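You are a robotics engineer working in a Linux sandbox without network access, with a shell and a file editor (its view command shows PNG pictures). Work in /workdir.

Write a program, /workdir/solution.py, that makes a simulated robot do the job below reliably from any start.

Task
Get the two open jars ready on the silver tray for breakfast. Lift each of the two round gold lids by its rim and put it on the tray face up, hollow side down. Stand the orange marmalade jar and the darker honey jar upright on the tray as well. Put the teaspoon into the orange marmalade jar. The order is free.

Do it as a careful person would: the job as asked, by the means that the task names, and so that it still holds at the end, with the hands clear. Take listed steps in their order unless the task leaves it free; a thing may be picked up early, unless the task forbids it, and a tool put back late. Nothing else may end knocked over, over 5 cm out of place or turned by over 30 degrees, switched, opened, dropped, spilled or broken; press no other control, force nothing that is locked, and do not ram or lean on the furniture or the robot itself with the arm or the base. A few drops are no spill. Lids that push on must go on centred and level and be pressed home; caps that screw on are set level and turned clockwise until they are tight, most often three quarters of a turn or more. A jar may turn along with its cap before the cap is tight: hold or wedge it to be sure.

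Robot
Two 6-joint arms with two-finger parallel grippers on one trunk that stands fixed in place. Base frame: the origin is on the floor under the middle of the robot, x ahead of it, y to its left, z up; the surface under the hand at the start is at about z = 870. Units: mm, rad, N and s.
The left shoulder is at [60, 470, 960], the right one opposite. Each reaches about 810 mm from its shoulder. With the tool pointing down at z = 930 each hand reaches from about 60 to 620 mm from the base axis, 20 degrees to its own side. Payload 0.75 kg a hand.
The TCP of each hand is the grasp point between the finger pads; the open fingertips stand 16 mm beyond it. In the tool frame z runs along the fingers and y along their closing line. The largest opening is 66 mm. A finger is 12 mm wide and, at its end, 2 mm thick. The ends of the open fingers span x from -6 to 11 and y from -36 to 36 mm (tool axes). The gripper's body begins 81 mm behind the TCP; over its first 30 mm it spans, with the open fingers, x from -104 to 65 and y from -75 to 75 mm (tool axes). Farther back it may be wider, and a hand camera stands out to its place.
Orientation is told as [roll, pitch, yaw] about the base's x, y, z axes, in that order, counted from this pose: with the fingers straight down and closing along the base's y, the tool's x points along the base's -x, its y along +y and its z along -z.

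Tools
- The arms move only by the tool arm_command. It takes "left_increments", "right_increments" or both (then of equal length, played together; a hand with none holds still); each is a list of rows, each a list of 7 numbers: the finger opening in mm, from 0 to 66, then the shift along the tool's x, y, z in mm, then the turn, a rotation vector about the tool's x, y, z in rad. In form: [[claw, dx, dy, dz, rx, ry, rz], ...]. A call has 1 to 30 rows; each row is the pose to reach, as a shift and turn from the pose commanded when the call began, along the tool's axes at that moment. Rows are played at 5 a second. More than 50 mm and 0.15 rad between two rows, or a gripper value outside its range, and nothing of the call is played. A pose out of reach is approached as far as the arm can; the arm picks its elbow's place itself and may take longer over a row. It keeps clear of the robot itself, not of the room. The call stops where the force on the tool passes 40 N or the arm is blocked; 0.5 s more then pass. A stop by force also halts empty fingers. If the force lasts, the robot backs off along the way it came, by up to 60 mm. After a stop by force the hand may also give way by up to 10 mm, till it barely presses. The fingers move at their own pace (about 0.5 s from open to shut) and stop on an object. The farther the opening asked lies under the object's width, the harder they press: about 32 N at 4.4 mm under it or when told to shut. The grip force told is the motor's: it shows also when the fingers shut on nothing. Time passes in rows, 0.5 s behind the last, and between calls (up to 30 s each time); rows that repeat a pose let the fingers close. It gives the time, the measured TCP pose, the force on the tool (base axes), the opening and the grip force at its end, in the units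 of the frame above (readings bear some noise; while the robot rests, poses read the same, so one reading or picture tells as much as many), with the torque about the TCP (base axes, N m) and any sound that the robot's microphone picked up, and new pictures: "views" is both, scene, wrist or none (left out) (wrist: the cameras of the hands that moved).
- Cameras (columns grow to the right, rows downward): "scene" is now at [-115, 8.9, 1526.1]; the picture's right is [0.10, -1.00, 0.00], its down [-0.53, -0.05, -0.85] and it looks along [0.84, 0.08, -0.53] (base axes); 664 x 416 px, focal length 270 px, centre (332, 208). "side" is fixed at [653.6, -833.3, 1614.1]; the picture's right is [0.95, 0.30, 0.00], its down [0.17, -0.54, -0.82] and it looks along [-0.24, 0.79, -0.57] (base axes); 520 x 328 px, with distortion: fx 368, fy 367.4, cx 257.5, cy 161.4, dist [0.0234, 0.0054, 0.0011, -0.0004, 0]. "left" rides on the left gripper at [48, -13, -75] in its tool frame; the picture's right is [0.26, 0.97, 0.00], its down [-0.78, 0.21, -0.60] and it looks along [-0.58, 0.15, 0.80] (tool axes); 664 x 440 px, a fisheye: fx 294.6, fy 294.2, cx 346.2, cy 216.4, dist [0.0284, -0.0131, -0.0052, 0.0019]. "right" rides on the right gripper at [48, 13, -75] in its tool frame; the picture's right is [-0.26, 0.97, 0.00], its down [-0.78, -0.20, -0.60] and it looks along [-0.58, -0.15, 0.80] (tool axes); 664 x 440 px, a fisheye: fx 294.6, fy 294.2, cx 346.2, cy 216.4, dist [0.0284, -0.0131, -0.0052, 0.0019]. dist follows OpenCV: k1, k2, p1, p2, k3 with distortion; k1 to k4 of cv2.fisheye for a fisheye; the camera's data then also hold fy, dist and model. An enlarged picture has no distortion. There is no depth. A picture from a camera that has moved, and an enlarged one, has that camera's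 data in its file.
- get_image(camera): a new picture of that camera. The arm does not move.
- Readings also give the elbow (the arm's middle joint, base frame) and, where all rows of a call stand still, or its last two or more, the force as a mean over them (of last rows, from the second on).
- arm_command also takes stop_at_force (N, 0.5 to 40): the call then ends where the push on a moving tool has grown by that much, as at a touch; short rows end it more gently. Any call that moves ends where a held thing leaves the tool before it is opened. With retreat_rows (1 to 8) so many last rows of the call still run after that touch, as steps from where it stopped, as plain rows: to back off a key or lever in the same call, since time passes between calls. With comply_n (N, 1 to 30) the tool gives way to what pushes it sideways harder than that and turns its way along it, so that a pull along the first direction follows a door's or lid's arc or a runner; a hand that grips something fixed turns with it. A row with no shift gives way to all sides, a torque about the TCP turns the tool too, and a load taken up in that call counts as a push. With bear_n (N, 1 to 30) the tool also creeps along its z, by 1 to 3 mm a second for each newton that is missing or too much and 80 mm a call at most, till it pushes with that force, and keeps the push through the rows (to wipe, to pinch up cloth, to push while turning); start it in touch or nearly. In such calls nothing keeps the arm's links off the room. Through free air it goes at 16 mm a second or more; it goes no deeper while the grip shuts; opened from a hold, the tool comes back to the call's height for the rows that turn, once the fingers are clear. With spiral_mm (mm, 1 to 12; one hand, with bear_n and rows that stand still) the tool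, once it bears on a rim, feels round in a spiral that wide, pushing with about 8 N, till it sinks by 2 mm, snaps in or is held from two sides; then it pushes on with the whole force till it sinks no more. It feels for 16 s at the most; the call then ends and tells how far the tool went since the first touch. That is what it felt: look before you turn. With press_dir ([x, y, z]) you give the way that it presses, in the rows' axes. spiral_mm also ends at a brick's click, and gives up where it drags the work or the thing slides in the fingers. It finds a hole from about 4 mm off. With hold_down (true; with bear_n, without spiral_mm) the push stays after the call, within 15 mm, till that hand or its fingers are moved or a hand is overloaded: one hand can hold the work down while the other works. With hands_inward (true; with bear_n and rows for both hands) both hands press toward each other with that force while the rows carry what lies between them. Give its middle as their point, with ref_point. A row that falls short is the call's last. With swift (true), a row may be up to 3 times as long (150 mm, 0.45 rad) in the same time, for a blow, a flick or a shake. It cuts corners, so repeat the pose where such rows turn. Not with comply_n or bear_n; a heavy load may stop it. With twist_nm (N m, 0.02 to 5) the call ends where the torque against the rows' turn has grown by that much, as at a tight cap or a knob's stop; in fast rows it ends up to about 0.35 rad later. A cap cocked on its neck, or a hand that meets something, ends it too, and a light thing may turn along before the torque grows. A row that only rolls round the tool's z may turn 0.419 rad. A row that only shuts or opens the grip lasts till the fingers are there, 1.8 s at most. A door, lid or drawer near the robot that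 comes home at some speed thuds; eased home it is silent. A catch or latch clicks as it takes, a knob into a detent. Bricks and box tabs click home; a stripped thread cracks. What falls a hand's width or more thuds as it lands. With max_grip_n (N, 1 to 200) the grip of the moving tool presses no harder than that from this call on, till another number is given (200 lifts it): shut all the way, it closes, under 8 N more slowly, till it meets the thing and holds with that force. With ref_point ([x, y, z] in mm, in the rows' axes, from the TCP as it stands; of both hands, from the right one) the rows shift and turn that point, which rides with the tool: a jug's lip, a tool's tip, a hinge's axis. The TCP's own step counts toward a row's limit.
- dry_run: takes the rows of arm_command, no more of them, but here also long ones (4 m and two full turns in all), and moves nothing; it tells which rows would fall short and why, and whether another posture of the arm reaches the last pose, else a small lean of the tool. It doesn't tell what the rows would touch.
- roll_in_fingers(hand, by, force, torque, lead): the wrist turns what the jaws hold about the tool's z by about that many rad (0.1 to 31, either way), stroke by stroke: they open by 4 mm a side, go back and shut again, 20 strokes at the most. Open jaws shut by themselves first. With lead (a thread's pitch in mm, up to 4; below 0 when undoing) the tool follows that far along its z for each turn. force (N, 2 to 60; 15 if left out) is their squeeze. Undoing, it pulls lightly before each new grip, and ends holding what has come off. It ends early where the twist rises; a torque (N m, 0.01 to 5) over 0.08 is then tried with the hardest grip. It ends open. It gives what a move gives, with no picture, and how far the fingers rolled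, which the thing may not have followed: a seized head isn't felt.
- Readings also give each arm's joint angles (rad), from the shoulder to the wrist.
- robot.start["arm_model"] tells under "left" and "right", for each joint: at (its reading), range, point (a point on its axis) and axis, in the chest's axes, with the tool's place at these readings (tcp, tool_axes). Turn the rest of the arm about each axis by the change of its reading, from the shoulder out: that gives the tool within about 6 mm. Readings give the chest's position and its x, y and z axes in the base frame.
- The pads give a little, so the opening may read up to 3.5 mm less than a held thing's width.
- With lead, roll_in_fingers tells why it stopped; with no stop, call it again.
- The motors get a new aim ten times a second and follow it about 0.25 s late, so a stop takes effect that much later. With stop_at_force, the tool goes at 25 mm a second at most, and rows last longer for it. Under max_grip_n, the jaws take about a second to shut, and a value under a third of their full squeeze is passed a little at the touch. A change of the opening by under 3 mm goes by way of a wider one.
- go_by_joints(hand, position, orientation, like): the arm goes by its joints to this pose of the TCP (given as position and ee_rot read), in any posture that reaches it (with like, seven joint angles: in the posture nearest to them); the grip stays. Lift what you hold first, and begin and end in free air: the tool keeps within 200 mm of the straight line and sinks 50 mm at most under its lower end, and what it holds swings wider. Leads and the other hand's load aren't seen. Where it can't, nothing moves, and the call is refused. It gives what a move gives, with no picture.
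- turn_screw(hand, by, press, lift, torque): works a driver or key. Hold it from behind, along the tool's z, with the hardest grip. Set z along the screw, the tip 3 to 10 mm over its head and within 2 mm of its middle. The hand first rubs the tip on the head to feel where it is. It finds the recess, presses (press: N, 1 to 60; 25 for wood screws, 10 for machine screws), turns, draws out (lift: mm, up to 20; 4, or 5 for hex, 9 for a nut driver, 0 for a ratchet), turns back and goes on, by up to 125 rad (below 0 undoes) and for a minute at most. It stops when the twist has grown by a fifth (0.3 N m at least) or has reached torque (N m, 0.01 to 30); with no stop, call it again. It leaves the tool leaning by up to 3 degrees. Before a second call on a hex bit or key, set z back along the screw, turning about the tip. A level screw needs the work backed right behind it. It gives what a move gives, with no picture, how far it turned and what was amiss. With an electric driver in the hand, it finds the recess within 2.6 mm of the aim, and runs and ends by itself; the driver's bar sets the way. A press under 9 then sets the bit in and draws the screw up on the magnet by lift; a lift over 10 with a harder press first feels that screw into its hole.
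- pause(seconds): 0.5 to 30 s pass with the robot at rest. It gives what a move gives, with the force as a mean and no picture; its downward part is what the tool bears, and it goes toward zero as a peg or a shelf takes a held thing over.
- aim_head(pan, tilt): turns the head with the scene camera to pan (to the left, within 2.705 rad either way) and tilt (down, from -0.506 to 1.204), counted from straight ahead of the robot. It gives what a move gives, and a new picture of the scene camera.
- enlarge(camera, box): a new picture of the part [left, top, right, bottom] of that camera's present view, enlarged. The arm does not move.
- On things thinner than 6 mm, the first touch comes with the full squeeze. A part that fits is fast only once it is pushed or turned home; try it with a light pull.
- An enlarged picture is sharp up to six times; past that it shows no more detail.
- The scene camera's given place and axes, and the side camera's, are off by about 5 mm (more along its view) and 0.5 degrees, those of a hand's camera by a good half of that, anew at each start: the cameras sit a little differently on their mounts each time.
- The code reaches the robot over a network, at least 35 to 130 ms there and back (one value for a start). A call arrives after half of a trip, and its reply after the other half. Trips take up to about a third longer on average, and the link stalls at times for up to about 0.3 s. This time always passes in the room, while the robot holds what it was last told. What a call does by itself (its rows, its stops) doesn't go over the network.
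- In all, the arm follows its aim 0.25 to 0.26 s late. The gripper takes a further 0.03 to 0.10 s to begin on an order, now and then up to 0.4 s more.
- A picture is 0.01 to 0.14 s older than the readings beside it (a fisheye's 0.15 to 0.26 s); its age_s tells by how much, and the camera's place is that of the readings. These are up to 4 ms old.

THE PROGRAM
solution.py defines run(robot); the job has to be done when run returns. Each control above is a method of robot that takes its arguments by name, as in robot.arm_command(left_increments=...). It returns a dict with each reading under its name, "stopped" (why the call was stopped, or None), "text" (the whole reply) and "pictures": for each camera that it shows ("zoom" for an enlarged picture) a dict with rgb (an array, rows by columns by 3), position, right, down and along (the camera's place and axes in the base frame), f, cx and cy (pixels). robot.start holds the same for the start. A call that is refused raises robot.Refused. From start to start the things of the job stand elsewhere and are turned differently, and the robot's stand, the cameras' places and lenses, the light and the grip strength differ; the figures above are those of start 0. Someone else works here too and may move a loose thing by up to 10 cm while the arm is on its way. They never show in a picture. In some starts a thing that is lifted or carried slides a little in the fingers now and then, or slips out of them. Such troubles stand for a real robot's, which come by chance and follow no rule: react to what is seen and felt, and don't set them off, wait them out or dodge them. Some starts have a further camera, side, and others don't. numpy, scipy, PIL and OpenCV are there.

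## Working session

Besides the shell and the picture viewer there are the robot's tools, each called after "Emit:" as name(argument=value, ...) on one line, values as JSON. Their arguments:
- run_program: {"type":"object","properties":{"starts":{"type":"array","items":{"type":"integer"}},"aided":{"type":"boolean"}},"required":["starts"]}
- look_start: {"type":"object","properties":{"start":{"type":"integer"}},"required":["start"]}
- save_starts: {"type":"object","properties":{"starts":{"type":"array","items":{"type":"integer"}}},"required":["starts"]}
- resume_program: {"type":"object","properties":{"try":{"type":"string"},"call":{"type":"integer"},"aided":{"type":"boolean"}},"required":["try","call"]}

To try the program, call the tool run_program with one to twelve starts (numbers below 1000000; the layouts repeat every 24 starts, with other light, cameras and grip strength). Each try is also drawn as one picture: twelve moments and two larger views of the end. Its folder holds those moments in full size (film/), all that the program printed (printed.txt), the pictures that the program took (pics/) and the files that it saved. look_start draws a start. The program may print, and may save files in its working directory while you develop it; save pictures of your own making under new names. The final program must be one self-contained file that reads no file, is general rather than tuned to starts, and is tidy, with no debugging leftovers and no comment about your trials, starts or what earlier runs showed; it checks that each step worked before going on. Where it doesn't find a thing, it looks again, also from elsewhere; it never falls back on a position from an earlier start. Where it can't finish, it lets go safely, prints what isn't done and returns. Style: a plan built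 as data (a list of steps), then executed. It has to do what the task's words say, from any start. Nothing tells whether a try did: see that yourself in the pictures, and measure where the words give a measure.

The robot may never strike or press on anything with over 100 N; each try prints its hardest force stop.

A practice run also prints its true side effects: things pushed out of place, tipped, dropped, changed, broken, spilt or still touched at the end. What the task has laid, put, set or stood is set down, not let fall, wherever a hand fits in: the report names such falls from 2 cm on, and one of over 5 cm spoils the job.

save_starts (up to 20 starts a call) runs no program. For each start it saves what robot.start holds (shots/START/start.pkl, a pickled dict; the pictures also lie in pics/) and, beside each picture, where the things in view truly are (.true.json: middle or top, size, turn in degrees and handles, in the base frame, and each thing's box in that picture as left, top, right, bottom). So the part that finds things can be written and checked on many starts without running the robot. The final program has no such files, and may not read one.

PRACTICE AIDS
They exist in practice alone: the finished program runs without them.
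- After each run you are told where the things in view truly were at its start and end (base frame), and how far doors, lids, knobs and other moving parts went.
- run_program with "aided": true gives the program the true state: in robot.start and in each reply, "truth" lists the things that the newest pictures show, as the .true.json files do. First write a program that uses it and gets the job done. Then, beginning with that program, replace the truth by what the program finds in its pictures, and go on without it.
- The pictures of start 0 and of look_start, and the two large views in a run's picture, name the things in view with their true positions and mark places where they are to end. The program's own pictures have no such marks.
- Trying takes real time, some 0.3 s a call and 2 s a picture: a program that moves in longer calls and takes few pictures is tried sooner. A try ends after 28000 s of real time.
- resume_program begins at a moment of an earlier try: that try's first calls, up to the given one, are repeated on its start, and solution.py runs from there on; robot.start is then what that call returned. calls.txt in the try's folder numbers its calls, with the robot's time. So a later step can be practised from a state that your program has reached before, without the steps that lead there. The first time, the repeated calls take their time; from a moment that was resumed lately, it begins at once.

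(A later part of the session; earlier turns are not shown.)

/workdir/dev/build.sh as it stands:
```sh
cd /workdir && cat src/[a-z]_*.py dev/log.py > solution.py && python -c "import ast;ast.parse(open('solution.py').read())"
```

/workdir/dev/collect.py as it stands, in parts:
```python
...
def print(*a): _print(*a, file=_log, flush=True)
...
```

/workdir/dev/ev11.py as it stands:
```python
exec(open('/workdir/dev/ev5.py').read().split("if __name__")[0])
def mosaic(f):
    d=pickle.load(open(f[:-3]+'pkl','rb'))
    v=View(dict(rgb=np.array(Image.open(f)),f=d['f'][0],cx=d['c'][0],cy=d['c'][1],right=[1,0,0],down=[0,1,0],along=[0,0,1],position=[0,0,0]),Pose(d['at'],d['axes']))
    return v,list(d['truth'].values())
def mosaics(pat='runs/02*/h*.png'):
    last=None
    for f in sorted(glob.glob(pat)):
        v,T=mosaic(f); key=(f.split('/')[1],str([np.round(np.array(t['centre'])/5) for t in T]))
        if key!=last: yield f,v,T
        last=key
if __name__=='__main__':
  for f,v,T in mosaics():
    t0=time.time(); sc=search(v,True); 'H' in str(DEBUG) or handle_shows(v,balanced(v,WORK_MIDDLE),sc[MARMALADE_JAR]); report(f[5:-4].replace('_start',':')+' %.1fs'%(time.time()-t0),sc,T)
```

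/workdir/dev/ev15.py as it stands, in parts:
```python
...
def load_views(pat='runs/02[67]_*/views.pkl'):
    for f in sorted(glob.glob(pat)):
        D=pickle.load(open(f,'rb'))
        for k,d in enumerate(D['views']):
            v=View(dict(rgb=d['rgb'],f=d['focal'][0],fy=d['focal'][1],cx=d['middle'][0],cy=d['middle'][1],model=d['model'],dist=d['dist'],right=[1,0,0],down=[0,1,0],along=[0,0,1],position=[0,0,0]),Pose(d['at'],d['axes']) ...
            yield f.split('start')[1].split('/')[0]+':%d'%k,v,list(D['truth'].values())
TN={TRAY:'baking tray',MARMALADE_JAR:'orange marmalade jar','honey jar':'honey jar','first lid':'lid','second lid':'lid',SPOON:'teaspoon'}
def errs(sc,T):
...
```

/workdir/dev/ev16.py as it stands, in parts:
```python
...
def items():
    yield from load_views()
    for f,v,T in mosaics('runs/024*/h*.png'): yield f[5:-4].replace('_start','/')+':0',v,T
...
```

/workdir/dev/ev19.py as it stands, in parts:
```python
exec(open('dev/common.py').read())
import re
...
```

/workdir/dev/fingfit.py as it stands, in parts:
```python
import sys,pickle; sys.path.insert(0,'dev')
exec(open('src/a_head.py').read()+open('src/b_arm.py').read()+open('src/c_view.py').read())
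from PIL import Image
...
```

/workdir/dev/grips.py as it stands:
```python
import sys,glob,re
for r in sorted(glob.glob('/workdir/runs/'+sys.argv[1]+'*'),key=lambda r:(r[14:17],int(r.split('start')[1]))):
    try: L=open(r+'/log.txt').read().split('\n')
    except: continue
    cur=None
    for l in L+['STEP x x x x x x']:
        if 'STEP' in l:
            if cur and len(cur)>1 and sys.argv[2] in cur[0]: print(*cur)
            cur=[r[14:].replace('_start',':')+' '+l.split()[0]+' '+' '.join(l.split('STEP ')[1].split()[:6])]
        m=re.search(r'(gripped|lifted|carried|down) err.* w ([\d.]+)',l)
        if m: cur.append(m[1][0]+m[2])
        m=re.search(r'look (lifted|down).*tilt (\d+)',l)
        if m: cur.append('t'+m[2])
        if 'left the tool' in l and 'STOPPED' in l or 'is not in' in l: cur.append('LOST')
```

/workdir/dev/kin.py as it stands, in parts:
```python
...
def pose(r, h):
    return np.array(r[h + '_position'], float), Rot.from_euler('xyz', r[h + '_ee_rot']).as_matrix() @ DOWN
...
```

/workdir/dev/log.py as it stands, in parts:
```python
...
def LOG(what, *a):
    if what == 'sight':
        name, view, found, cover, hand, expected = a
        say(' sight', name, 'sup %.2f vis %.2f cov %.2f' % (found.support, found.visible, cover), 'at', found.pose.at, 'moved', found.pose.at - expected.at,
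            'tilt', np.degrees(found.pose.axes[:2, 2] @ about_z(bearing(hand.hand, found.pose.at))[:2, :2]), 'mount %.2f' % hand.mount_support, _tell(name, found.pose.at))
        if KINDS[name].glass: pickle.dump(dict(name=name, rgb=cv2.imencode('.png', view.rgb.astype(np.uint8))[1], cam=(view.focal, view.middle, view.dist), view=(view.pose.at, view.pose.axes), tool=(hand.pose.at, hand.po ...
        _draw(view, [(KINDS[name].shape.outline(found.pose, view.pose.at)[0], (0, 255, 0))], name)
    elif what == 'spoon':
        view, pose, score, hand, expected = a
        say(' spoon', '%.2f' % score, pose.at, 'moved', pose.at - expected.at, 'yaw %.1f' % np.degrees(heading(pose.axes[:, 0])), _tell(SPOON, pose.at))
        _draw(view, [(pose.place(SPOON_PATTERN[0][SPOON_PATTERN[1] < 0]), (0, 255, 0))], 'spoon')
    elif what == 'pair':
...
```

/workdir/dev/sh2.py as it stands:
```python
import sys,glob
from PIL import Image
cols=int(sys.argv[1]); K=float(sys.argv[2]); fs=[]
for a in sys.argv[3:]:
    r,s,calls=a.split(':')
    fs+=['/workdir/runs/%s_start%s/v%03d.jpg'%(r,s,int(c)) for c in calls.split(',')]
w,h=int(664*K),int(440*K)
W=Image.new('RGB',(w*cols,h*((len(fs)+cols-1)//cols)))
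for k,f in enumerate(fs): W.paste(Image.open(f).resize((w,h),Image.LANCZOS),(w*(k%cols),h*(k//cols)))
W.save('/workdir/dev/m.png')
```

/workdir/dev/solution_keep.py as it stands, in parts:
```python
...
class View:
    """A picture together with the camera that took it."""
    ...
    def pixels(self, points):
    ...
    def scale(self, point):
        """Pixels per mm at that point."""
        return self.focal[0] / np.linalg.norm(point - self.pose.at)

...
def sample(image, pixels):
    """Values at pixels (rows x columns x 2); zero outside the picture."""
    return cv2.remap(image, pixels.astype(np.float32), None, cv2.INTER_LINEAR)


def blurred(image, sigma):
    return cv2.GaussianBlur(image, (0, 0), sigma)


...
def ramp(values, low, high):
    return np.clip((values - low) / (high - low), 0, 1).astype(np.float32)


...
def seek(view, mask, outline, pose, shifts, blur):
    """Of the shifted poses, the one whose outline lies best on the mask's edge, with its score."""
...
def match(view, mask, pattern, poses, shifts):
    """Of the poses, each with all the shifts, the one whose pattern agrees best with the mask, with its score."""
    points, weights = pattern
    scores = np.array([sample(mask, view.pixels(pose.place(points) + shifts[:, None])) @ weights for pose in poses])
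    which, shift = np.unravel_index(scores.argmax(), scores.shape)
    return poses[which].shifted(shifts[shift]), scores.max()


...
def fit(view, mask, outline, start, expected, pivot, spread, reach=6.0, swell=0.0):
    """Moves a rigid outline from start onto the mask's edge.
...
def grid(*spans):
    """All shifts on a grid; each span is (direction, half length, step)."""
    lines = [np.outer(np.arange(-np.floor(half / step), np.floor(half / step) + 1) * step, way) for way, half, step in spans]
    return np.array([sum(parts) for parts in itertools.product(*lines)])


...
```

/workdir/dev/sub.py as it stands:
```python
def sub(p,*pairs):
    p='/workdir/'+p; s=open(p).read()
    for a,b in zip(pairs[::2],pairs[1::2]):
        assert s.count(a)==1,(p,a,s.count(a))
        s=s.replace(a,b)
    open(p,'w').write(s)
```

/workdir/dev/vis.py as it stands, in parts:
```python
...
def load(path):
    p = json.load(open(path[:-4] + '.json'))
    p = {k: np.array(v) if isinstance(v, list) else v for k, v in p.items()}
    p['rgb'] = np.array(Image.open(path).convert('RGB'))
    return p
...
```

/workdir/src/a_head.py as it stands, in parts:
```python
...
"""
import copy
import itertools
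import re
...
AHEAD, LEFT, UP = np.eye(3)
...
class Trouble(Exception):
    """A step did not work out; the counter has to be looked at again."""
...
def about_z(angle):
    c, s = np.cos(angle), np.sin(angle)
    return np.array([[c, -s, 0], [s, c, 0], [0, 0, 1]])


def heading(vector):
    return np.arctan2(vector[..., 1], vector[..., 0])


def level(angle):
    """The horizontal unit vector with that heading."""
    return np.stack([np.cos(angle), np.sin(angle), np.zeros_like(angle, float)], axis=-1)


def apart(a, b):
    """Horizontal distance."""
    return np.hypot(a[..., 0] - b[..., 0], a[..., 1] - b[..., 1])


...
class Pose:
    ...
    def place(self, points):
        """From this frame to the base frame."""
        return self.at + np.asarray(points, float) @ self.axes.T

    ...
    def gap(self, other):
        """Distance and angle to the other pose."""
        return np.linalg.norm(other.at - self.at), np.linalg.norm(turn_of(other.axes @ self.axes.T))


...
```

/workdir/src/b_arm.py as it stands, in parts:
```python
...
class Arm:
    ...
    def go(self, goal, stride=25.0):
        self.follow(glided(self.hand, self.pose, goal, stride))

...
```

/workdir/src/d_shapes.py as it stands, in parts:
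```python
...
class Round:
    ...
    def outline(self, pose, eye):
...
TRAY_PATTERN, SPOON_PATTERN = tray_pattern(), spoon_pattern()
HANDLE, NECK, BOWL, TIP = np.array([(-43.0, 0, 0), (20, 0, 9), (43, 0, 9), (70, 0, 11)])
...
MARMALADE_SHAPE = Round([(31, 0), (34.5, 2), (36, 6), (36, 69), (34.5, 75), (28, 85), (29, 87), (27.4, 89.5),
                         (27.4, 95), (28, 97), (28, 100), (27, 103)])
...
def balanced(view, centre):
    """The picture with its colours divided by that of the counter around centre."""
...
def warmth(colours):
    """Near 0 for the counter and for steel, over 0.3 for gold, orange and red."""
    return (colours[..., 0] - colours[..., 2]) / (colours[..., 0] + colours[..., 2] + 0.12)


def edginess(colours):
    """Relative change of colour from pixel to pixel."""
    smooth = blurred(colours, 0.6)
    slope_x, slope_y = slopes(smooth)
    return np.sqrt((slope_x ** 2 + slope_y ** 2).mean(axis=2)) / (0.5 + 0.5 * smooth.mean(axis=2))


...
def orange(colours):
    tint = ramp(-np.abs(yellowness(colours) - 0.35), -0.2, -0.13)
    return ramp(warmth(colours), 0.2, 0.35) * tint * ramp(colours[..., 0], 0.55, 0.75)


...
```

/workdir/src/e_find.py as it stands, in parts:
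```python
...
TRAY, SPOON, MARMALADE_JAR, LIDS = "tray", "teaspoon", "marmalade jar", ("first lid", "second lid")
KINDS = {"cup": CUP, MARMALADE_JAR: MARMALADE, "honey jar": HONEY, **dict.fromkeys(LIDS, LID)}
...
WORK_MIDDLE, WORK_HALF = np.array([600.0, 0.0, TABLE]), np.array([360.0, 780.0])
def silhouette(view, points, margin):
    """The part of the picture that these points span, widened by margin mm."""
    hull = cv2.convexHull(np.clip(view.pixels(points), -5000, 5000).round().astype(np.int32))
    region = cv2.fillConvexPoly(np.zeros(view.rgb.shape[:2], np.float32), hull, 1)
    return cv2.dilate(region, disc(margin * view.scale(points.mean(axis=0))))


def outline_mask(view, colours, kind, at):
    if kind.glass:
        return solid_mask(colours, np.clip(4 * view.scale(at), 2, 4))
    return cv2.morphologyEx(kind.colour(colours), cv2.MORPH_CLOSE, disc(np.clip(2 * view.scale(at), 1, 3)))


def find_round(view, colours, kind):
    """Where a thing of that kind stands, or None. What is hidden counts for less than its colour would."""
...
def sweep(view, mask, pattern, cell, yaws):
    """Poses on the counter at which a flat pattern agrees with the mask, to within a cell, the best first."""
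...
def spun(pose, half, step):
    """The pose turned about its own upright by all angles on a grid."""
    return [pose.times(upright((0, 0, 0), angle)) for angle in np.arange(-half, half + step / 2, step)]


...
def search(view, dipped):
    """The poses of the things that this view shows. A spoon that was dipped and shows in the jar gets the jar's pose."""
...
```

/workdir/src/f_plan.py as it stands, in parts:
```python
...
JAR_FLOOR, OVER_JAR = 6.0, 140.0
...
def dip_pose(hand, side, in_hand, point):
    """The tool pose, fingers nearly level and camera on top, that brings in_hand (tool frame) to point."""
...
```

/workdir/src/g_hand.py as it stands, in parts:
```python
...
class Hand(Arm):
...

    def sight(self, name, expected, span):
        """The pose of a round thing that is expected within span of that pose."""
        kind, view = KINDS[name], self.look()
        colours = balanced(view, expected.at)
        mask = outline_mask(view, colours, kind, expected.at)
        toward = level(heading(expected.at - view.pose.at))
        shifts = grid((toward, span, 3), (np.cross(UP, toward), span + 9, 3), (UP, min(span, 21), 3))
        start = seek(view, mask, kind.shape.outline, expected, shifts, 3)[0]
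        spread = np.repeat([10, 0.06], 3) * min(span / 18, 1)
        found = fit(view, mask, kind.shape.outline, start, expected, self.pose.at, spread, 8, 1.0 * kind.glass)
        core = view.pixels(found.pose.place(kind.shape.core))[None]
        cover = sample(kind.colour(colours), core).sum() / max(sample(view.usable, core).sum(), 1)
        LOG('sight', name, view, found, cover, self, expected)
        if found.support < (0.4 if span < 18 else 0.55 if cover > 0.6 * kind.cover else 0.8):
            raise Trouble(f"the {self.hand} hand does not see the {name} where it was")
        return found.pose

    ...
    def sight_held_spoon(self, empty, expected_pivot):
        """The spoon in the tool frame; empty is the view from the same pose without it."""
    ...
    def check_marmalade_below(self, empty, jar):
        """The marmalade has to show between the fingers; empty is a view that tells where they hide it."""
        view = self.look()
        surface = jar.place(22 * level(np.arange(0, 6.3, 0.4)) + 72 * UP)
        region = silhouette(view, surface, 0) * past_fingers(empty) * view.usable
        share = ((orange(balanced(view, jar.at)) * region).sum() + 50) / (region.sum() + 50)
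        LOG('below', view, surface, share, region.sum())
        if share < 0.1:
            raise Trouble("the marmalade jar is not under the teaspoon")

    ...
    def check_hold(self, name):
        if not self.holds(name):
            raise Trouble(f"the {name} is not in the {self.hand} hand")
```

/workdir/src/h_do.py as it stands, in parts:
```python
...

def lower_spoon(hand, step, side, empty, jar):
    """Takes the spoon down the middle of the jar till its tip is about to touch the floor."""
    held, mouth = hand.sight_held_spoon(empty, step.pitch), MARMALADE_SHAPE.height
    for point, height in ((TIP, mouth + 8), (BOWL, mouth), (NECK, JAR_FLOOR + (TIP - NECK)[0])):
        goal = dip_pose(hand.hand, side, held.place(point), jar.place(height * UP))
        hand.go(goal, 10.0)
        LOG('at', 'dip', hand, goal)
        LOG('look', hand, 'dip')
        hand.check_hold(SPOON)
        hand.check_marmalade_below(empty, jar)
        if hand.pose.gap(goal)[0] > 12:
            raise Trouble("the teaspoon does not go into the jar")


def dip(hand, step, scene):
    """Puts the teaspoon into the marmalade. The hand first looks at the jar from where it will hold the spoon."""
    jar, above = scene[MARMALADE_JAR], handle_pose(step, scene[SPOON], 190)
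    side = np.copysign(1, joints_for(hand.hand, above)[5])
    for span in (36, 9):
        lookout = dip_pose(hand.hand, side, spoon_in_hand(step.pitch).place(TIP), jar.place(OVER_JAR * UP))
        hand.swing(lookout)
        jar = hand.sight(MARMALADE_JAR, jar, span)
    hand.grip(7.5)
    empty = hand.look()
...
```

View /workdir/dev/m.png

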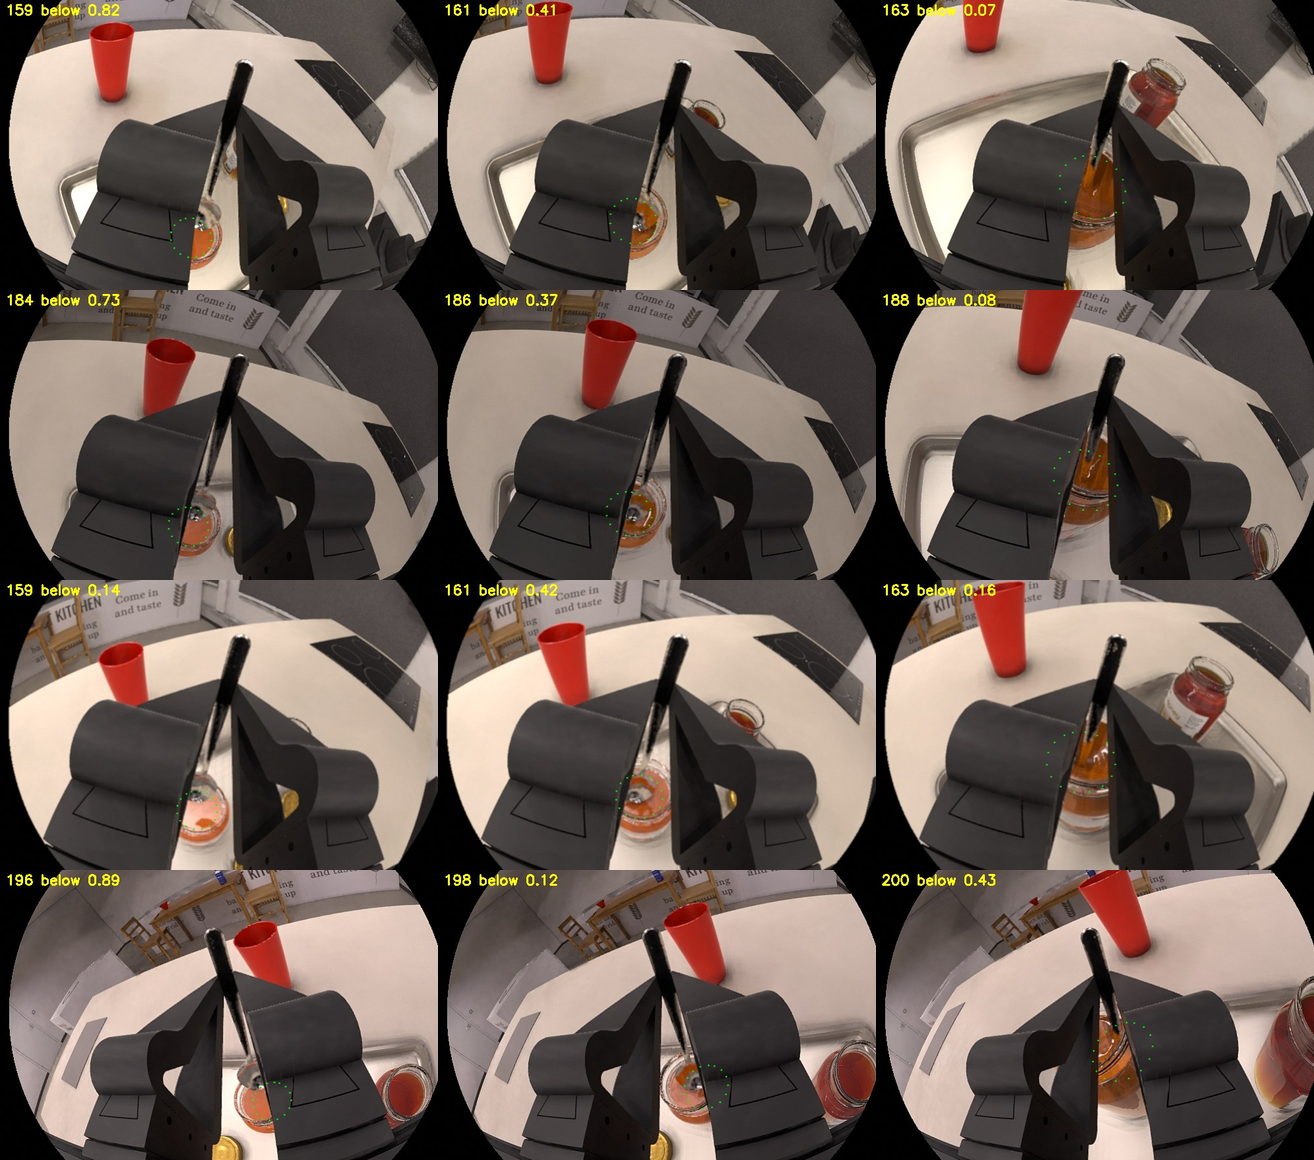

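```bash
cd /workdir; python - <<'E'
exec(open('dev/sub.py').read())
sub('src/g_hand.py','''        share = ((orange(balanced(view, jar.at)) * region).sum() + 50) / (region.sum() + 50)
''','''        warm = ramp(warmth(balanced(view, jar.at)), 0.04, 0.1)
        share = ((warm * region).sum() + 100) / (region.sum() + 100)
''','if share < 0.1:','if share < 0.25:')
s=open('src/h_do.py').read()
a=s.index('def lower_spoon'); b=s.index('def dip(')
s=s[:a]+'''def lower_spoon(hand, step, side, empty, jar):
    """Takes the spoon down the middle of the jar till its tip is about to touch the floor.

    The last look comes while the spoon is still clean: it would drip if it were taken out again.
    """
    held, mouth = hand.sight_held_spoon(empty, step.pitch), MARMALADE_SHAPE.height
    for point, height, within in ((TIP, mouth + 8, 12), (BOWL, mouth, 15), (NECK, JAR_FLOOR + (TIP - NECK)[0], 25)):
        goal = dip_pose(hand.hand, side, held.place(point), jar.place(height * UP))
        for _ in range(2):
            with contextlib.suppress(Stopped):
                hand.go(goal, 10.0)
            LOG('at', 'dip', hand, goal)
            LOG('look', hand, 'dip')
            hand.check_hold(SPOON)
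            if hand.pose.gap(goal)[0] < within:
                break
        else:
            raise Trouble("the teaspoon does not go into the jar")
        if height > mouth:
            hand.check_marmalade_below(empty, jar)


'''+s[b:]
open('src/h_do.py','w').write(s)
sub('src/a_head.py','import copy\n','import contextlib\nimport copy\n')
E
sh dev/build.sh; sed -n '/^ *3[0-9] /,/^ *5[0-9] /p' runs/038_start56/log.txt | cut -c1-200;  grep -A8 "STEP marm" runs/038_start56/log.txt | tail -9| cut -c1-200; grep -A3 "NOTE missing \['tray" runs/038_start51/log.txt | cut -c1-420; python dev/sh2.py 2 1.0 038:56:39,41,43
```

```text
 36    71 scene fir [527. 281.][-8.  3.] sec [459. -65.][-11.   2.] tra [550. 198.][-10.   5.] tea [355. 152.][-11.   2.] cup [835. 242.] mar [721. 456.][-13.  -1.] hon [ 551. -146.][-11.   3.] 0.98 /
 36    71 STEP marmalade jar left 55 0.0 0 [605.1  85.6 870. ]
 39    81  sight marmalade jar sup 0.64 vis 1.00 cov 0.81 at [731.3 458.2 864.2] moved [10.7  2.2 -5.8] tilt [-0.8  1.9] mount 1.00 true [734.0, 457.0] foot [870.0, 973.0] tilt 0 yaw 32.0
 41    83  sight marmalade jar sup 0.63 vis 0.87 cov 0.78 at [732.9 460.5 864.6] moved [1.5 2.3 0.5] tilt [-0.6  1.8] mount 1.00 true [734.0, 457.0] foot [870.0, 973.0] tilt 0 yaw 32.0
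 43    85  sight marmalade jar sup 0.37 vis 0.74 cov 0.70 at [735.2 465.4 866.9] moved [2.3 4.9 2.3] tilt [-0.9  1. ] mount 1.00 true [734.0, 457.0] foot [870.0, 973.0] tilt 0 yaw 32.0
 46    91 TROUBLE the left hand does not see the marmalade jar where it was
 51    97 scene fir [527. 281.][-8.  3.] sec [459. -65.][-11.   2.] tra [550. 198.][-10.   5.] tea [355. 152.][-11.   2.] cup [835. 242.] mar [721. 456.][-13.  -1.] hon [ 551. -146.][-11.   3.] 0.98 /
124   239 STEP marmalade jar left 45 0.0 30 [606.3 239.6 870. ]
127   249  sight marmalade jar sup 0.66 vis 1.00 cov 0.78 at [731.8 458.1 864.4] moved [11.2  2.  -5.6] tilt [-0.9  2.1] mount 1.00 true [734.0, 457.0] foot [870.0, 973.0] tilt 0 yaw 32.0
129   251  sight marmalade jar sup 0.61 vis 0.86 cov 0.76 at [732.7 460.5 864.6] moved [0.9 2.5 0.2] tilt [-0.7  1.8] mount 1.00 true [734.0, 457.0] foot [870.0, 973.0] tilt 0 yaw 32.0
131   253  sight marmalade jar sup 0.67 vis 0.81 cov 0.74 at [733.2 460.7 864.7] moved [0.5 0.1 0.1] tilt [-0.2  1.9] mount 1.00 true [734.0, 457.0] foot [870.0, 973.0] tilt 0 yaw 32.0
132   256   grasp err [-0.2 -0.3  0.9] deg [ 0.1 -0.3  0. ] w 66.2 F [-23.1   0.2  -2. ] q [-0.01, 0.65, 1.09, -0.0, 0.6, -0.05]
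134   258   gripped err [-0.5  0.3  3.2] deg [ 0.1 -0.3  0.1] w 55.0 F [10.1  0.1  2.3] q [-0.01, 0.65, 1.09, -0.0, 0.61, -0.05]
135   262   drawn err [ 0.4 -0.2  0.2] deg [-0.1 -0.3  0. ] w 55.0 F [24.8 -0.1 -2.4] q [-0.01, 0.54, 1.29, 0.0, 0.52, -0.05]
137   266   lifted err [-24.1  -2.7   2. ] deg [ 0.1 -0.4 -0.2] w 55.0 F [-10.6   0.8 -11.9] q [-0.01, 0.54, 1.14, -0.0, 0.66, -0.04]
137   266   look lifted true [716.0, 455.0] foot [912.0, 1015.0] tilt 0 yaw 32.0
134   249 NOTE missing ['tray']
137   254 NOTE missing ['tray']
140   259 scene sec [ 543. -187.][8. 1.] cup [ 863. -248.] mar [ 351. -152.][-2.  4.] hon [ 619. -418.][10. -2.] fir [ 524. -381.][7. 0.] tea [ 308. -277.][-2.  2.] tra [ 560. -298.][-0.  1.] 0.98 /0.81/1.0 0.83 /0.57/1.0 0.41 /0.86/1.0 0.96 /1.00/1.0 0.95 /1.00/1.0 0.36 0.42/0.10/0.76 0.65/0.21/0.78 0.97/0.03/0.84 0.98 /0.59/1.0 0.87 /0.61/1.0 0.48 /0.87/1.0 0.98 /1.00/1.0 0.97 /1.00/1.0 0.35 0.54/0.01/0.78 0.34/0.0
140   259 STEP marmalade jar right 45 0.0 0 [ 601.3 -255.4  870. ]
143   269  sight marmalade jar sup 0.74 vis 1.00 cov 0.83 at [ 357.5 -164.2  862.8] moved [  6.5 -12.5  -7.2] tilt [0.7 3.4] mount 1.00 true [353.0, -156.0] foot [870.0, 973.0] tilt 0 yaw 87.0
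```

```bash
cd /workdir; python - <<'E'
from PIL import Image
W=Image.new('RGB',(1328,440*2+420))
for k,n in enumerate(['038_start56/v039.jpg','038_start56/v041.jpg','038_start56/v043.jpg','038_start56/v131.jpg']): W.paste(Image.open('runs/'+n),(664*(k%2),440*(k//2)))
W.paste(Image.open('runs/038_start51/h134.png'),(0,880)); W.save('dev/m.png')
E
python dev/grips.py 038 jar; python dev/dips.py 038
```

```text
038:48 7 marmalade jar left 55 0.0 0 g56.7 l54.2 t1 c54.2 d53.7 t0
038:48 111 honey jar right 75 0.0 0 g54.0 l53.3 t1 c53.3 d53.3 t1
038:49 44 marmalade jar left 55 0.0 0 g56.6 l54.3 t0 c54.3 d54.2 t0
038:49 102 honey jar right 65 0.0 0 g53.3 l51.4 t1 c51.6 d51.6 t1
038:50 36 honey jar right 45 0.0 0 g55.1 l52.0 t0 c52.0 d52.0 t0
038:50 100 marmalade jar left 65 0.0 60 g54.5 l54.5 t1 c54.5 d54.5 t2
038:50 139 marmalade jar right 55 0.0 0 g54.6 l54.7 t0 c54.7 d54.7 t0
038:51 70 honey jar right 55 0.0 60 g53.5 l53.5 t0 c53.5 d53.5 t1
038:51 103 marmalade jar left 65 0.0 0 g55.3 l55.2 t1 c55.2 d55.0 t1
038:51 140 marmalade jar right 45 0.0 0 g56.7 l53.8 t0 c53.8 d54.0 t0
038:52 7 honey jar right 45 0.0 0 g54.5 l52.6 t1 c52.6 d52.4 t0
038:52 39 marmalade jar left 65 0.0 0 g54.3 l54.2 t1 c54.2 d53.8 t0
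038:53 7 honey jar right 45 0.0 0 g54.6 l53.4 t0 c53.4 d53.4 t0
038:53 36 marmalade jar left 65 0.0 0 g56.0 l54.6 t1 c54.6 d54.6 t1
038:54 7 honey jar right 45 0.0 0 g53.9 l51.6 t1 c51.6 d51.6 t0
038:54 36 marmalade jar left 65 0.0 0 g54.8 l54.8 t1 c54.8 d54.8 t1
038:55 7 marmalade jar left 65 0.0 30 g54.4 l54.1 t1 c54.0 d53.9 t0
038:55 99 honey jar right 65 0.0 90 g53.3 l51.8 t0 c51.8 d51.8 t2
038:56 82 honey jar right 75 0.0 0 g54.3 l53.2 t1 c53.2 d53.2 t1
038:56 124 marmalade jar left 45 0.0 30 g55.0 l55.0 t0 c55.0 d55.0 t0
038:57 7 marmalade jar left 65 0.0 0 g55.4 l55.2 t1 c55.2 d55.2 t0
038:57 36 honey jar right 45 0.0 0 g55.4 l51.6 t1 c51.6 d51.6 t0
038:58 38 marmalade jar left 45 0.0 0 g55.0 l52.9 t1 c52.9 d52.9 t0
038:58 96 honey jar right 75 0.0 0 g53.0 l53.0 t0 c53.0 d53.0 t1
038:59 67 honey jar right 45 0.0 0 g53.3 l52.3 t0 c52.3 d52.2 t0
038:59 96 marmalade jar left 65 0.0 0 g55.1 l55.1 t1 c55.1 d55.1 t1
038_start48  l tw+1 r656 pair 1.19 77 lean [-6. -8.] jt [ 3.6 -3.4] offs [ 12.   8.] [  4.  14.] [-2. 11.] [-6. 13.] bend [-0.01, -0.1, -0.29]
038_start49  l tw-1 r676 pair 1.23 77 lean [-8.  6.] jt [-0.5 -1.9] offs [15. -1.] [ 2.  0.] [ 0.  3.] [ 1.  6.] bend [0.08, -0.03, -0.22]
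038_start50  r tw-1 r648 pair 0.86 80 lean [-0. -1.] jt [5.3 0.7]   offs [ 10. -14.] [ -1. -15.] [ -2. -12.] [-7. -8.] bend [-0.05, -0.16, -0.35]
038_start51  r tw-1 r588 pair 1.13 77 lean [-5.  8.] jt [3.2 3.5]   offs [17. -7.] [  8. -13.] [  3. -13.] [ -1. -16.] bend [-0.09, -0.21, -0.43]
038_start52  l tw+1 r668 pair 1.18 72 lean [-16.  -7.] jt [0.3 3.1]   offs [ 8.  2.] [ 9.  1.] [ 5. -3.] [ 5. -7.] bend [0.1, -0.01, -0.21]
038_start53  r tw+1 r677 pair 1.11 80 lean [-9. -4.] jt [-4.5  1.8] offs [13. -3.] [ 5. -7.] [ 4. -9.] [  8. -17.] bend [0.1, -0.01, -0.19]
038_start54  l tw+1 r674 pair 0.94 75 lean [-7. -7.] jt [ 0.9 -1.1] offs [ 14.   7.] [  2.  11.] [-0.  8.] [-0.  7.] bend [0.06, -0.06, -0.25]
038_start55  l tw-1 r684 pair 1.18 72 lean [-15.   9.] jt [-0.3  2.2] offs [ 5.  1.] [ 6.  3.] [ 3.  2.] [ 4.  3.] bend [0.13, 0.02, -0.18]
038_start56  l tw+1 r609 pair 1.07 74 lean [-11.  -7.] jt [3.5 0.8]   offs [ 8.  1.] [ 1.  3.] [-1.  1.] [-3. -5.] bend [-0.05, -0.16, -0.37]
038_start57  l tw+1 r676 pair 1.30 76 lean [-7. -7.] jt [-0.2 -0.6] offs [ 14.   6.] [  5.  10.] [ 1.  7.] [ 0.  6.] bend [0.07, -0.04, -0.24]
038_start58  l tw-1 r631 pair 1.30 73 lean [-7.  9.] jt [ 1.2 -0.9] offs [ 6. -7.] [ 6. -5.] [ 3. -5.] [-2. -5.] bend [-0.02, -0.14, -0.34]
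038_start59  l tw-1 r695 pair 0.76 76 lean [-12.   7.] jt [-0.8 -3.6] offs [11. -3.] [ 4.  6.] [ 3.  5.] [  4.  10.] bend [0.17, 0.04, -0.15]
```

View /workdir/dev/m.png

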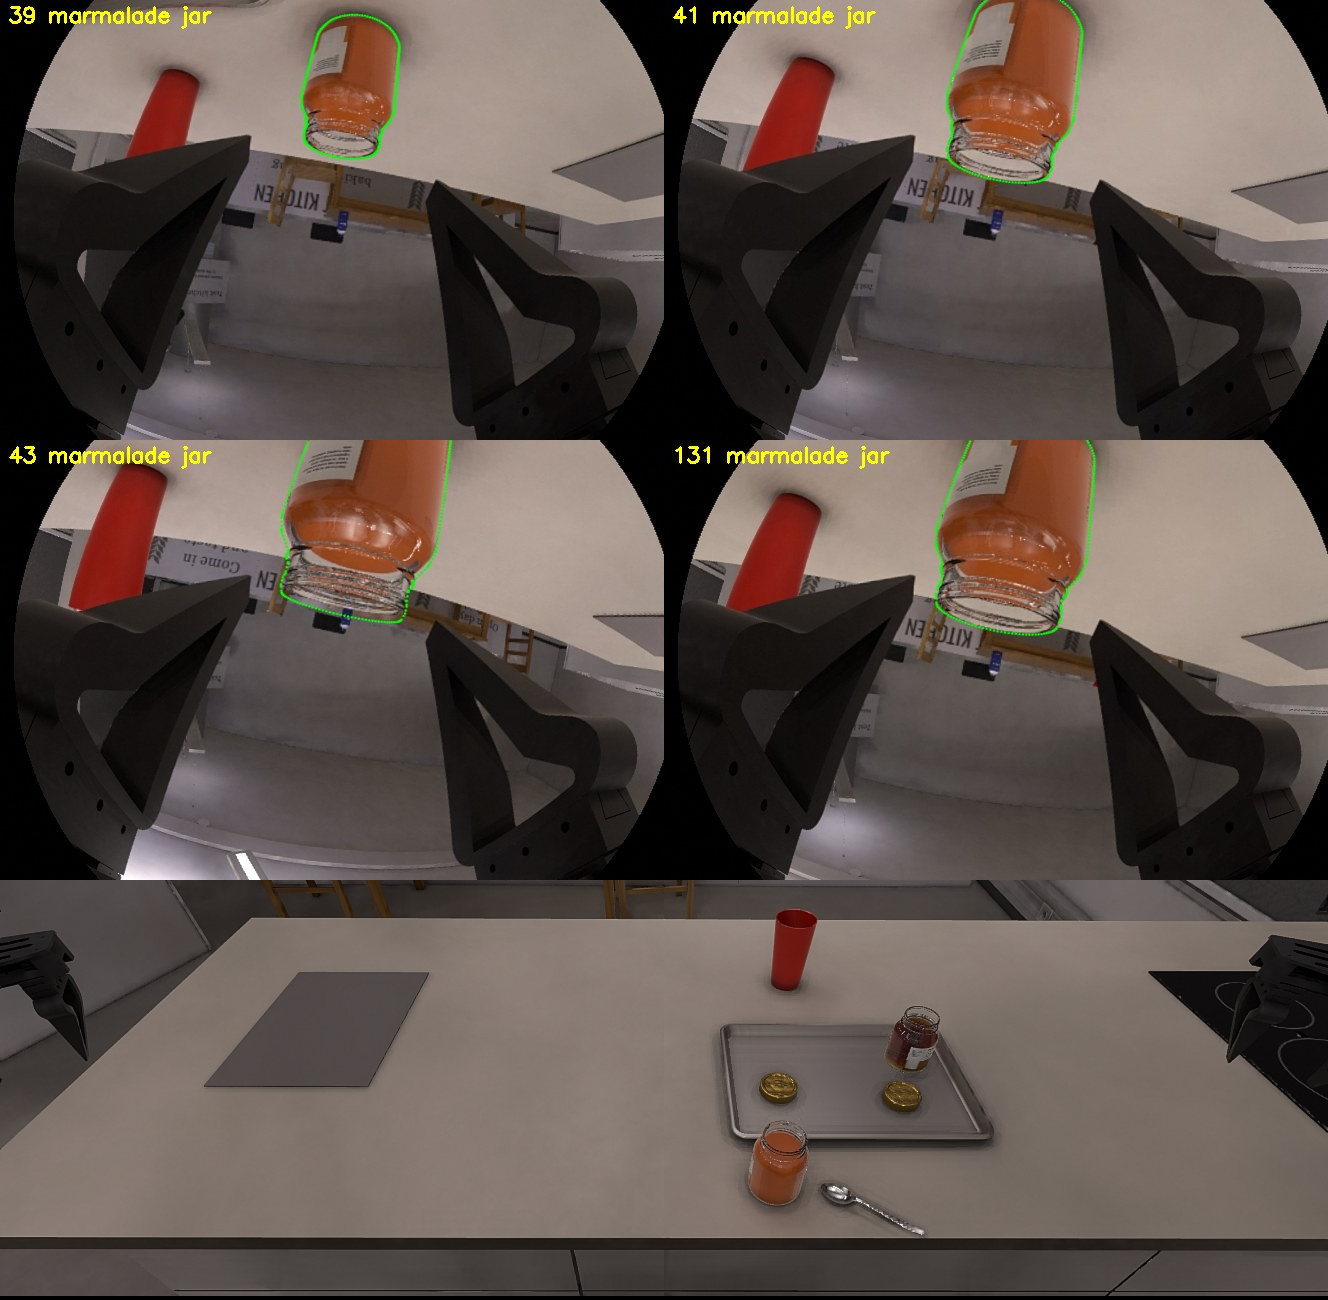

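```bash
cd /workdir; cat > dev/ev20.py <<'E'
exec(open('dev/common.py').read())
import re
def mk(S):
    fo,mi,di=S['cam']; return View(dict(rgb=cv2.imdecode(S['rgb'],1),f=fo[0],fy=fo[1],cx=mi[0],cy=mi[1],model='fisheye',dist=di,right=AHEAD,down=LEFT,along=UP,position=UP),Pose(*S['view']))
def sight(view,name,expected,span,tool,masked):
    kind=KINDS[name]; view=copy.copy(view)
    colours = balanced(view, expected.at)
    mask = outline_mask(view, colours, kind, expected.at)
    if masked: view.usable=view.usable*silhouette(view,expected.place(masked*level(np.arange(0,6.3,0.05))),0)
    toward = level(heading(expected.at - view.pose.at))
    shifts = grid((toward, span, 3), (np.cross(UP, toward), span + 9, 3), (UP, min(span, 21), 3))
    start = seek(view, mask, kind.shape.outline, expected, shifts, 3)[0]
    spread = np.repeat([10, 0.06], 3) * min(span / 18, 1)
    return fit(view, mask, kind.shape.outline, start, expected, tool, spread, 8, 1.0 * kind.glass),view
rows=[];ims=[]
for d in sorted(glob.glob('runs/033_*')+glob.glob('runs/038_*')):
    L=open(d+'/log.txt').read().split('\n'); last=None
    for k,l in enumerate(L):
        if 'STEP' in l: step=l.split(); last=None
        if ' sight' in l and ' jar' in l: last=int(l.split()[0])
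        if ' gripped' in l and last and 'jar' in step:
            g=float(re.search(r' w (\S+)',l)[1]); lw=[float(re.search(r' w (\S+)',m)[1]) for m in L[k+1:k+3] if 'lifted err' in m]
            S=pickle.load(open(d+'/s%03d.pkl'%last,'rb')); V=mk(S); E=Pose(*S['expected']); F=Pose(*S['found']); T=Pose(*S['tool'])
            f,v=sight(V,S['name'],E,6,T.at,380); h=KINDS[S['name']].hold[0]*UP; R=about_z(heading(E.at-V.pose.at))
            a,b=(F.place(h)-E.place(h))@R,(f.pose.place(h)-E.place(h))@R
            print(d[5:],last,S['name'][:3],step[6],'old',a,'%.2f'%S['support'],'new',b,'%.2f vis %.2f'%(f.support,f.visible),'slide %.1f'%(g-lw[0]) if lw else '')
            if lw and '038' in d: rows.append((a[2],b[2],g-lw[0]))
print(np.corrcoef(np.array(rows).T).round(2).tolist())
E
python dev/ev20.py; cat dev/ev18.py
```

```text
033_start12 16 mar 65 old [ 0.  -0.4 -0. ] 0.67 new [ 0.4 -0.6  0.3] 0.85 vis 0.24 slide 0.0
033_start12 107 hon 75 old [ 0.4 -0.2  0.3] 0.62 new [ 0.  -0.2  0.1] 0.52 vis 0.40 
033_start12 132 hon 55 old [-0.1 -0.5 -0.3] 0.78 new [-0.1 -0.5  0. ] 0.85 vis 0.49 slide 1.2
033_start16 24 hon 75 old [ 0.5  0.2 -0.1] 0.76 new [0.8 0.2 0. ] 0.72 vis 0.40 slide 0.0
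033_start16 56 mar 65 old [1.  1.9 0.4] 0.70 new [1.4 2.1 1.1] 0.94 vis 0.25 slide 0.0
033_start16 92 mar 75 old [1.1 0.4 1.2] 0.74 new [1.6 0.4 1.2] 0.71 vis 0.40 slide 0.0
033_start16 130 mar 65 old [ 0.2  0.8 -0.2] 0.58 new [0.2 1.1 0.4] 0.93 vis 0.25 slide 0.0
033_start16 166 mar 75 old [1.2 0.7 1.1] 0.63 new [1.6 0.8 1. ] 0.64 vis 0.39 slide 0.0
033_start16 204 mar 65 old [0.3 1.2 0.3] 0.67 new [0.7 1.4 1.1] 0.89 vis 0.25 slide 0.0
033_start17 14 hon 45 old [-0.3 -0.4  0.5] 0.79 new [-0.2 -0.4  0.2] 0.91 vis 0.69 slide 0.0
033_start17 106 mar 75 old [ 1.  -0.2  0.9] 0.61 new [ 0.8 -0.2  0.9] 0.53 vis 0.40 slide 0.0
033_start18 14 mar 45 old [ 0.3 -0.   0.5] 0.72 new [ 0.2 -0.   0.5] 0.75 vis 0.64 slide 0.0
033_start18 53 hon 65 old [-0.2 -0.4 -0.2] 0.69 new [-0.  -0.5 -0.4] 0.81 vis 0.28 slide 0.0
033_start19 84 hon 75 old [-2.   0.4  1. ] 0.79 new [-2.1  0.5  1. ] 0.75 vis 0.39 slide 0.0
033_start19 113 mar 45 old [ 0.2  0.1 -0.4] 0.81 new [ 0.2  0.1 -0.4] 0.78 vis 0.64 slide 0.0
033_start2 14 hon 45 old [0.9 0.6 0.7] 0.74 new [0.9 0.6 0.7] 0.90 vis 0.68 slide 2.0
033_start2 49 mar 75 old [ 0.1 -0.3  0. ] 0.64 new [-1.  -0.6 -0. ] 0.55 vis 0.40 slide 0.0
033_start20 75 hon 75 old [ 0.6  0.4 -0.1] 0.72 new [0.8 0.5 0. ] 0.72 vis 0.41 slide 0.0
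033_start20 104 mar 55 old [ 0.3 -0.1 -0.3] 0.55 new [ 0.3 -0.1 -0.3] 0.74 vis 0.45 slide 0.0
033_start21 43 mar 65 old [ 1.6  3.  -0.3] 0.62 new [1.8 3.1 0.2] 0.75 vis 0.26 slide 0.5
033_start21 75 hon 75 old [ 0.1 -0.2  0.9] 0.70 new [ 0.2 -0.1  0.9] 0.68 vis 0.39 slide 0.0
033_start22 51 mar 55 old [ 0.3 -1.6 -0.5] 0.59 new [ 0.4 -1.4 -0.3] 0.81 vis 0.45 
033_start22 74 hon 75 old [0.5 1.3 0.4] 0.74 new [-0.2  1.4  0.4] 0.70 vis 0.35 slide 0.0
033_start22 105 mar 65 old [-0.5 -0.2  0.3] 0.74 new [-0.1 -0.2  0.7] 0.91 vis 0.26 slide 0.0
033_start22 156 mar 45 old [-0.1  0.  -1.5] 0.65 new [-0.1  0.  -1. ] 0.73 vis 0.67 slide 0.0
033_start23 43 hon 45 old [1.2 0.4 0.1] 0.75 new [1.3 0.4 0.2] 0.84 vis 0.70 slide 0.7
033_start23 106 mar 75 old [ 0.5 -0.3  0.3] 0.68 new [ 0.3 -0.4  0.3] 0.59 vis 0.40 slide 0.0
038_start48 20 mar 55 old [-2.2  0.2 -1.9] 0.49 new [-1.7  0.  -1.3] 0.59 vis 0.42 slide 2.5
038_start48 120 hon 75 old [ 0.4 -0.2 -0.4] 0.81 new [ 0.3 -0.2 -0.5] 0.78 vis 0.42 slide 0.7
038_start49 51 mar 55 old [-0.4 -0.4 -0.6] 0.62 new [-0.3 -0.4 -0.3] 0.77 vis 0.45 slide 2.3
038_start49 111 hon 65 old [0.8 2.2 1.1] 0.62 new [1.  2.2 0.8] 0.92 vis 0.29 slide 1.9
038_start50 47 hon 45 old [-0.   0.4 -0.2] 0.76 new [-0.1  0.4 -0. ] 0.88 vis 0.67 slide 3.1
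038_start50 113 mar 65 old [ 0.1 -1.7  1.1] 0.53 new [-0.4 -1.8  1.5] 0.70 vis 0.25 slide 0.0
038_start50 148 mar 55 old [ 1.7  1.2 -0.5] 0.49 new [ 1.9  1.1 -0.5] 0.62 vis 0.45 slide -0.1
038_start51 79 hon 55 old [0.1 0.3 1.1] 0.71 new [0.4 0.4 0.8] 0.88 vis 0.49 slide 0.0
038_start51 110 mar 65 old [-0.9 -1.3  0.9] 0.69 new [-0.3 -1.3  0.9] 1.00 vis 0.24 slide 0.1
038_start51 149 mar 45 old [0.6 1.  0.5] 0.78 new [0.5 1.  0.9] 0.73 vis 0.64 slide 2.9
038_start52 16 hon 45 old [0.1 0.  0.4] 0.80 new [0.1 0.  0.3] 0.91 vis 0.70 slide 1.9
038_start52 50 mar 65 old [-0.4  0.7  1.1] 0.60 new [0.2 0.9 1. ] 0.95 vis 0.25 slide 0.1
038_start53 14 hon 45 old [-0.3  0.3 -1. ] 0.90 new [-0.3  0.3 -0.9] 0.90 vis 0.73 slide 1.2
038_start53 45 mar 65 old [ 1.   0.6 -0.1] 0.61 new [ 0.8  0.7 -0.2] 0.98 vis 0.25 slide 1.4
038_start54 14 hon 45 old [-0.2  0.6 -0.1] 0.83 new [-0.2  0.6 -0.1] 0.92 vis 0.68 slide 2.3
038_start54 43 mar 65 old [-0.7 -1.7  0.1] 0.47 new [ 1.2 -1.6  0.4] 0.77 vis 0.24 slide 0.0
038_start55 16 mar 65 old [-0.9 -0.  -3.8] 0.65 new [-0.8 -0.1 -3.2] 0.93 vis 0.25 slide 0.3
038_start55 110 hon 65 old [ 0.6 -0.   0.1] 0.75 new [ 0.5  0.3 -0.1] 0.84 vis 0.27 slide 1.5
038_start56 99 hon 75 old [0.3 0.4 0.4] 0.75 new [0.3 0.4 0.4] 0.83 vis 0.41 slide 1.1
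038_start56 131 mar 45 old [1.3 0.2 0.1] 0.67 new [1.6 0.1 0.5] 0.73 vis 0.61 slide 0.0
038_start57 14 mar 65 old [ 0.6 -0.5 -0.6] 0.71 new [ 1.  -0.2 -0.1] 0.87 vis 0.25 slide 0.2
038_start57 43 hon 45 old [ 0.5 -0.1  0.5] 0.75 new [ 0.4 -0.1  0.7] 0.81 vis 0.67 slide 3.8
038_start58 45 mar 45 old [ 1.3 -0.1  0.7] 0.73 new [ 1.3 -0.2  0.8] 0.82 vis 0.59 slide 2.1
038_start58 103 hon 75 old [ 0.7  0.2 -0.3] 0.88 new [ 0.8  0.2 -0.2] 0.89 vis 0.41 slide 0.0
038_start59 74 hon 45 old [ 0.8 -0.3  0.4] 0.72 new [ 0.8 -0.4  0.6] 0.83 vis 0.68 slide 1.0
038_start59 103 mar 65 old [0.1 2.1 0.5] 0.53 new [0.2 1.9 0.6] 0.78 vis 0.25 slide 0.0
[[1.0, 0.97, -0.01], [0.97, 1.0, 0.0], [-0.01, 0.0, 1.0]]
import sys; part=int(sys.argv[1]); sys.argv=['x']
exec(open('/workdir/dev/ev15.py').read()); cv2.setNumThreads(1)
rows={}
for tag,v,T in load_views():
    if int(tag.split(':')[0])%2!=part: continue
    DEBUG.clear(); sc=search(v,False); e=errs(sc,T)
    k=int(tag.split(':')[1])
    bad=[n for n in e if e[n]>(30 if k<3 else 70)]
    rows.setdefault(tag.split(':')[0],[]).append(''.join((n[0].upper() if n!=SPOON else 'P') if n in sc and n not in bad else '!' if n in bad else '.' for n in TN))
    if SPOON in bad or (k<3 and SPOON not in sc): print(tag,[(n,round(e[n]),sc[n].at[:2].round()) for n in bad],*DEBUG[10:])
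for s,r in rows.items(): print(s,*r)
```

```bash
cd /workdir; python - <<'E'
exec(open('dev/sub.py').read())
sub('src/g_hand.py','''        mask = outline_mask(view, colours, kind, expected.at)
        toward''','''        mask = outline_mask(view, colours, kind, expected.at)
        view.usable = view.usable * silhouette(view, expected.place(380 * level(np.arange(0, 6.3, 0.05))), 0)
        toward''')
E
cat dev/ev15.py; cat > dev/ev21.py <<'E'
import sys; part=int(sys.argv[1]); sys.argv=['x']
exec(open('/workdir/dev/ev15.py').read()); cv2.setNumThreads(1)
def heads():
    for f in sorted(glob.glob('/workdir/runs/03[38]_*/h*.pkl')):
        P=pickle.load(open(f,'rb')); a=P['axes']
        yield f.split('/')[-2]+':'+f[-7:-4],View(dict(rgb=np.array(Image.open(f[:-3]+'png')),f=P['f'][0],cx=P['c'][0],cy=P['c'][1],right=a[:,0],down=a[:,1],along=a[:,2],position=P['at'])),P['truth']
def trayscore(view):
    colours, view, scene = balanced(view, WORK_MIDDLE), copy.copy(view), {}
    full=view.usable
    for name, kind in KINDS.items():
        scene[name] = find_round(view, colours, kind)
        if scene[name]:
            view.usable = view.usable * (1 - silhouette(view, kind.shape.outline(scene[name], view.pose.at)[0], 8))
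    edges = blurred(ramp(edginess(colours), 0.02, 0.08) * view.usable, max(3 * view.scale(WORK_MIDDLE), 0.7))
    rough = next(sweep(view, edges, TRAY_PATTERN, 6, np.radians(np.arange(0, 180, 3))))
    pose, score = match(view, edges, TRAY_PATTERN, spun(rough, 0.04, 0.008), grid((AHEAD, 8, 2), (LEFT, 8, 2)))
    on=view.pixels(pose.place(TRAY_PATTERN[0][TRAY_PATTERN[1]>0]))[None]
    return pose,score,sample(view.usable,on).mean(),sample(full,on).mean()
out=[]
for k,(tag,v,T) in enumerate(itertools.chain(load_views(),heads())):
    if k%2!=part: continue
    pose,score,vis,full=trayscore(v); t=T['baking tray'] if 'baking tray' in T else None
    if t is None: continue
    out.append((tag,float(apart(pose.at,np.array(t['centre']))),float(score),float(vis),float(full),v.model))
pickle.dump(out,open('/workdir/dev/tray%d.pkl'%part,'wb'))
E
(timeout 560 python dev/ev21.py 0 & timeout 560 python dev/ev21.py 1; wait); ls dev/tray*
```

```text
__name__='x'; exec(open('/workdir/dev/ev11.py').read())
def load_views(pat='runs/02[67]_*/views.pkl'):
    for f in sorted(glob.glob(pat)):
        D=pickle.load(open(f,'rb'))
        for k,d in enumerate(D['views']):
            v=View(dict(rgb=d['rgb'],f=d['focal'][0],fy=d['focal'][1],cx=d['middle'][0],cy=d['middle'][1],model=d['model'],dist=d['dist'],right=[1,0,0],down=[0,1,0],along=[0,0,1],position=[0,0,0]),Pose(d['at'],d['axes']))
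            yield f.split('start')[1].split('/')[0]+':%d'%k,v,list(D['truth'].values())
TN={TRAY:'baking tray',MARMALADE_JAR:'orange marmalade jar','honey jar':'honey jar','first lid':'lid','second lid':'lid',SPOON:'teaspoon'}
def errs(sc,T):
    out={}
    for n,tn in TN.items():
        if n in sc:
            out[n]=min([apart(np.array(t['centre']),sc[n].at) for t in T if t['name']==tn]+[999])
    return out
if len(sys.argv)>1 and sys.argv[1]=='all':
    rows={}
    for tag,v,T in load_views():
        DEBUG.clear(); sc=search(v,False); e=errs(sc,T)
        k=int(tag.split(':')[1])
        bad=[n for n in e if e[n]>(30 if k<3 else 70)]
        rows.setdefault(tag.split(':')[0],[]).append(''.join((n[0].upper() if n!=SPOON else 'P') if n in sc and n not in bad else '!' if n in bad else '.' for n in TN))
        if bad: print(tag,[(n,round(e[n]),sc[n].at[:2].round()) for n in bad],*DEBUG)
    for s,r in rows.items(): print(s,*r)
dev/tray0.pkl
dev/tray1.pkl
```

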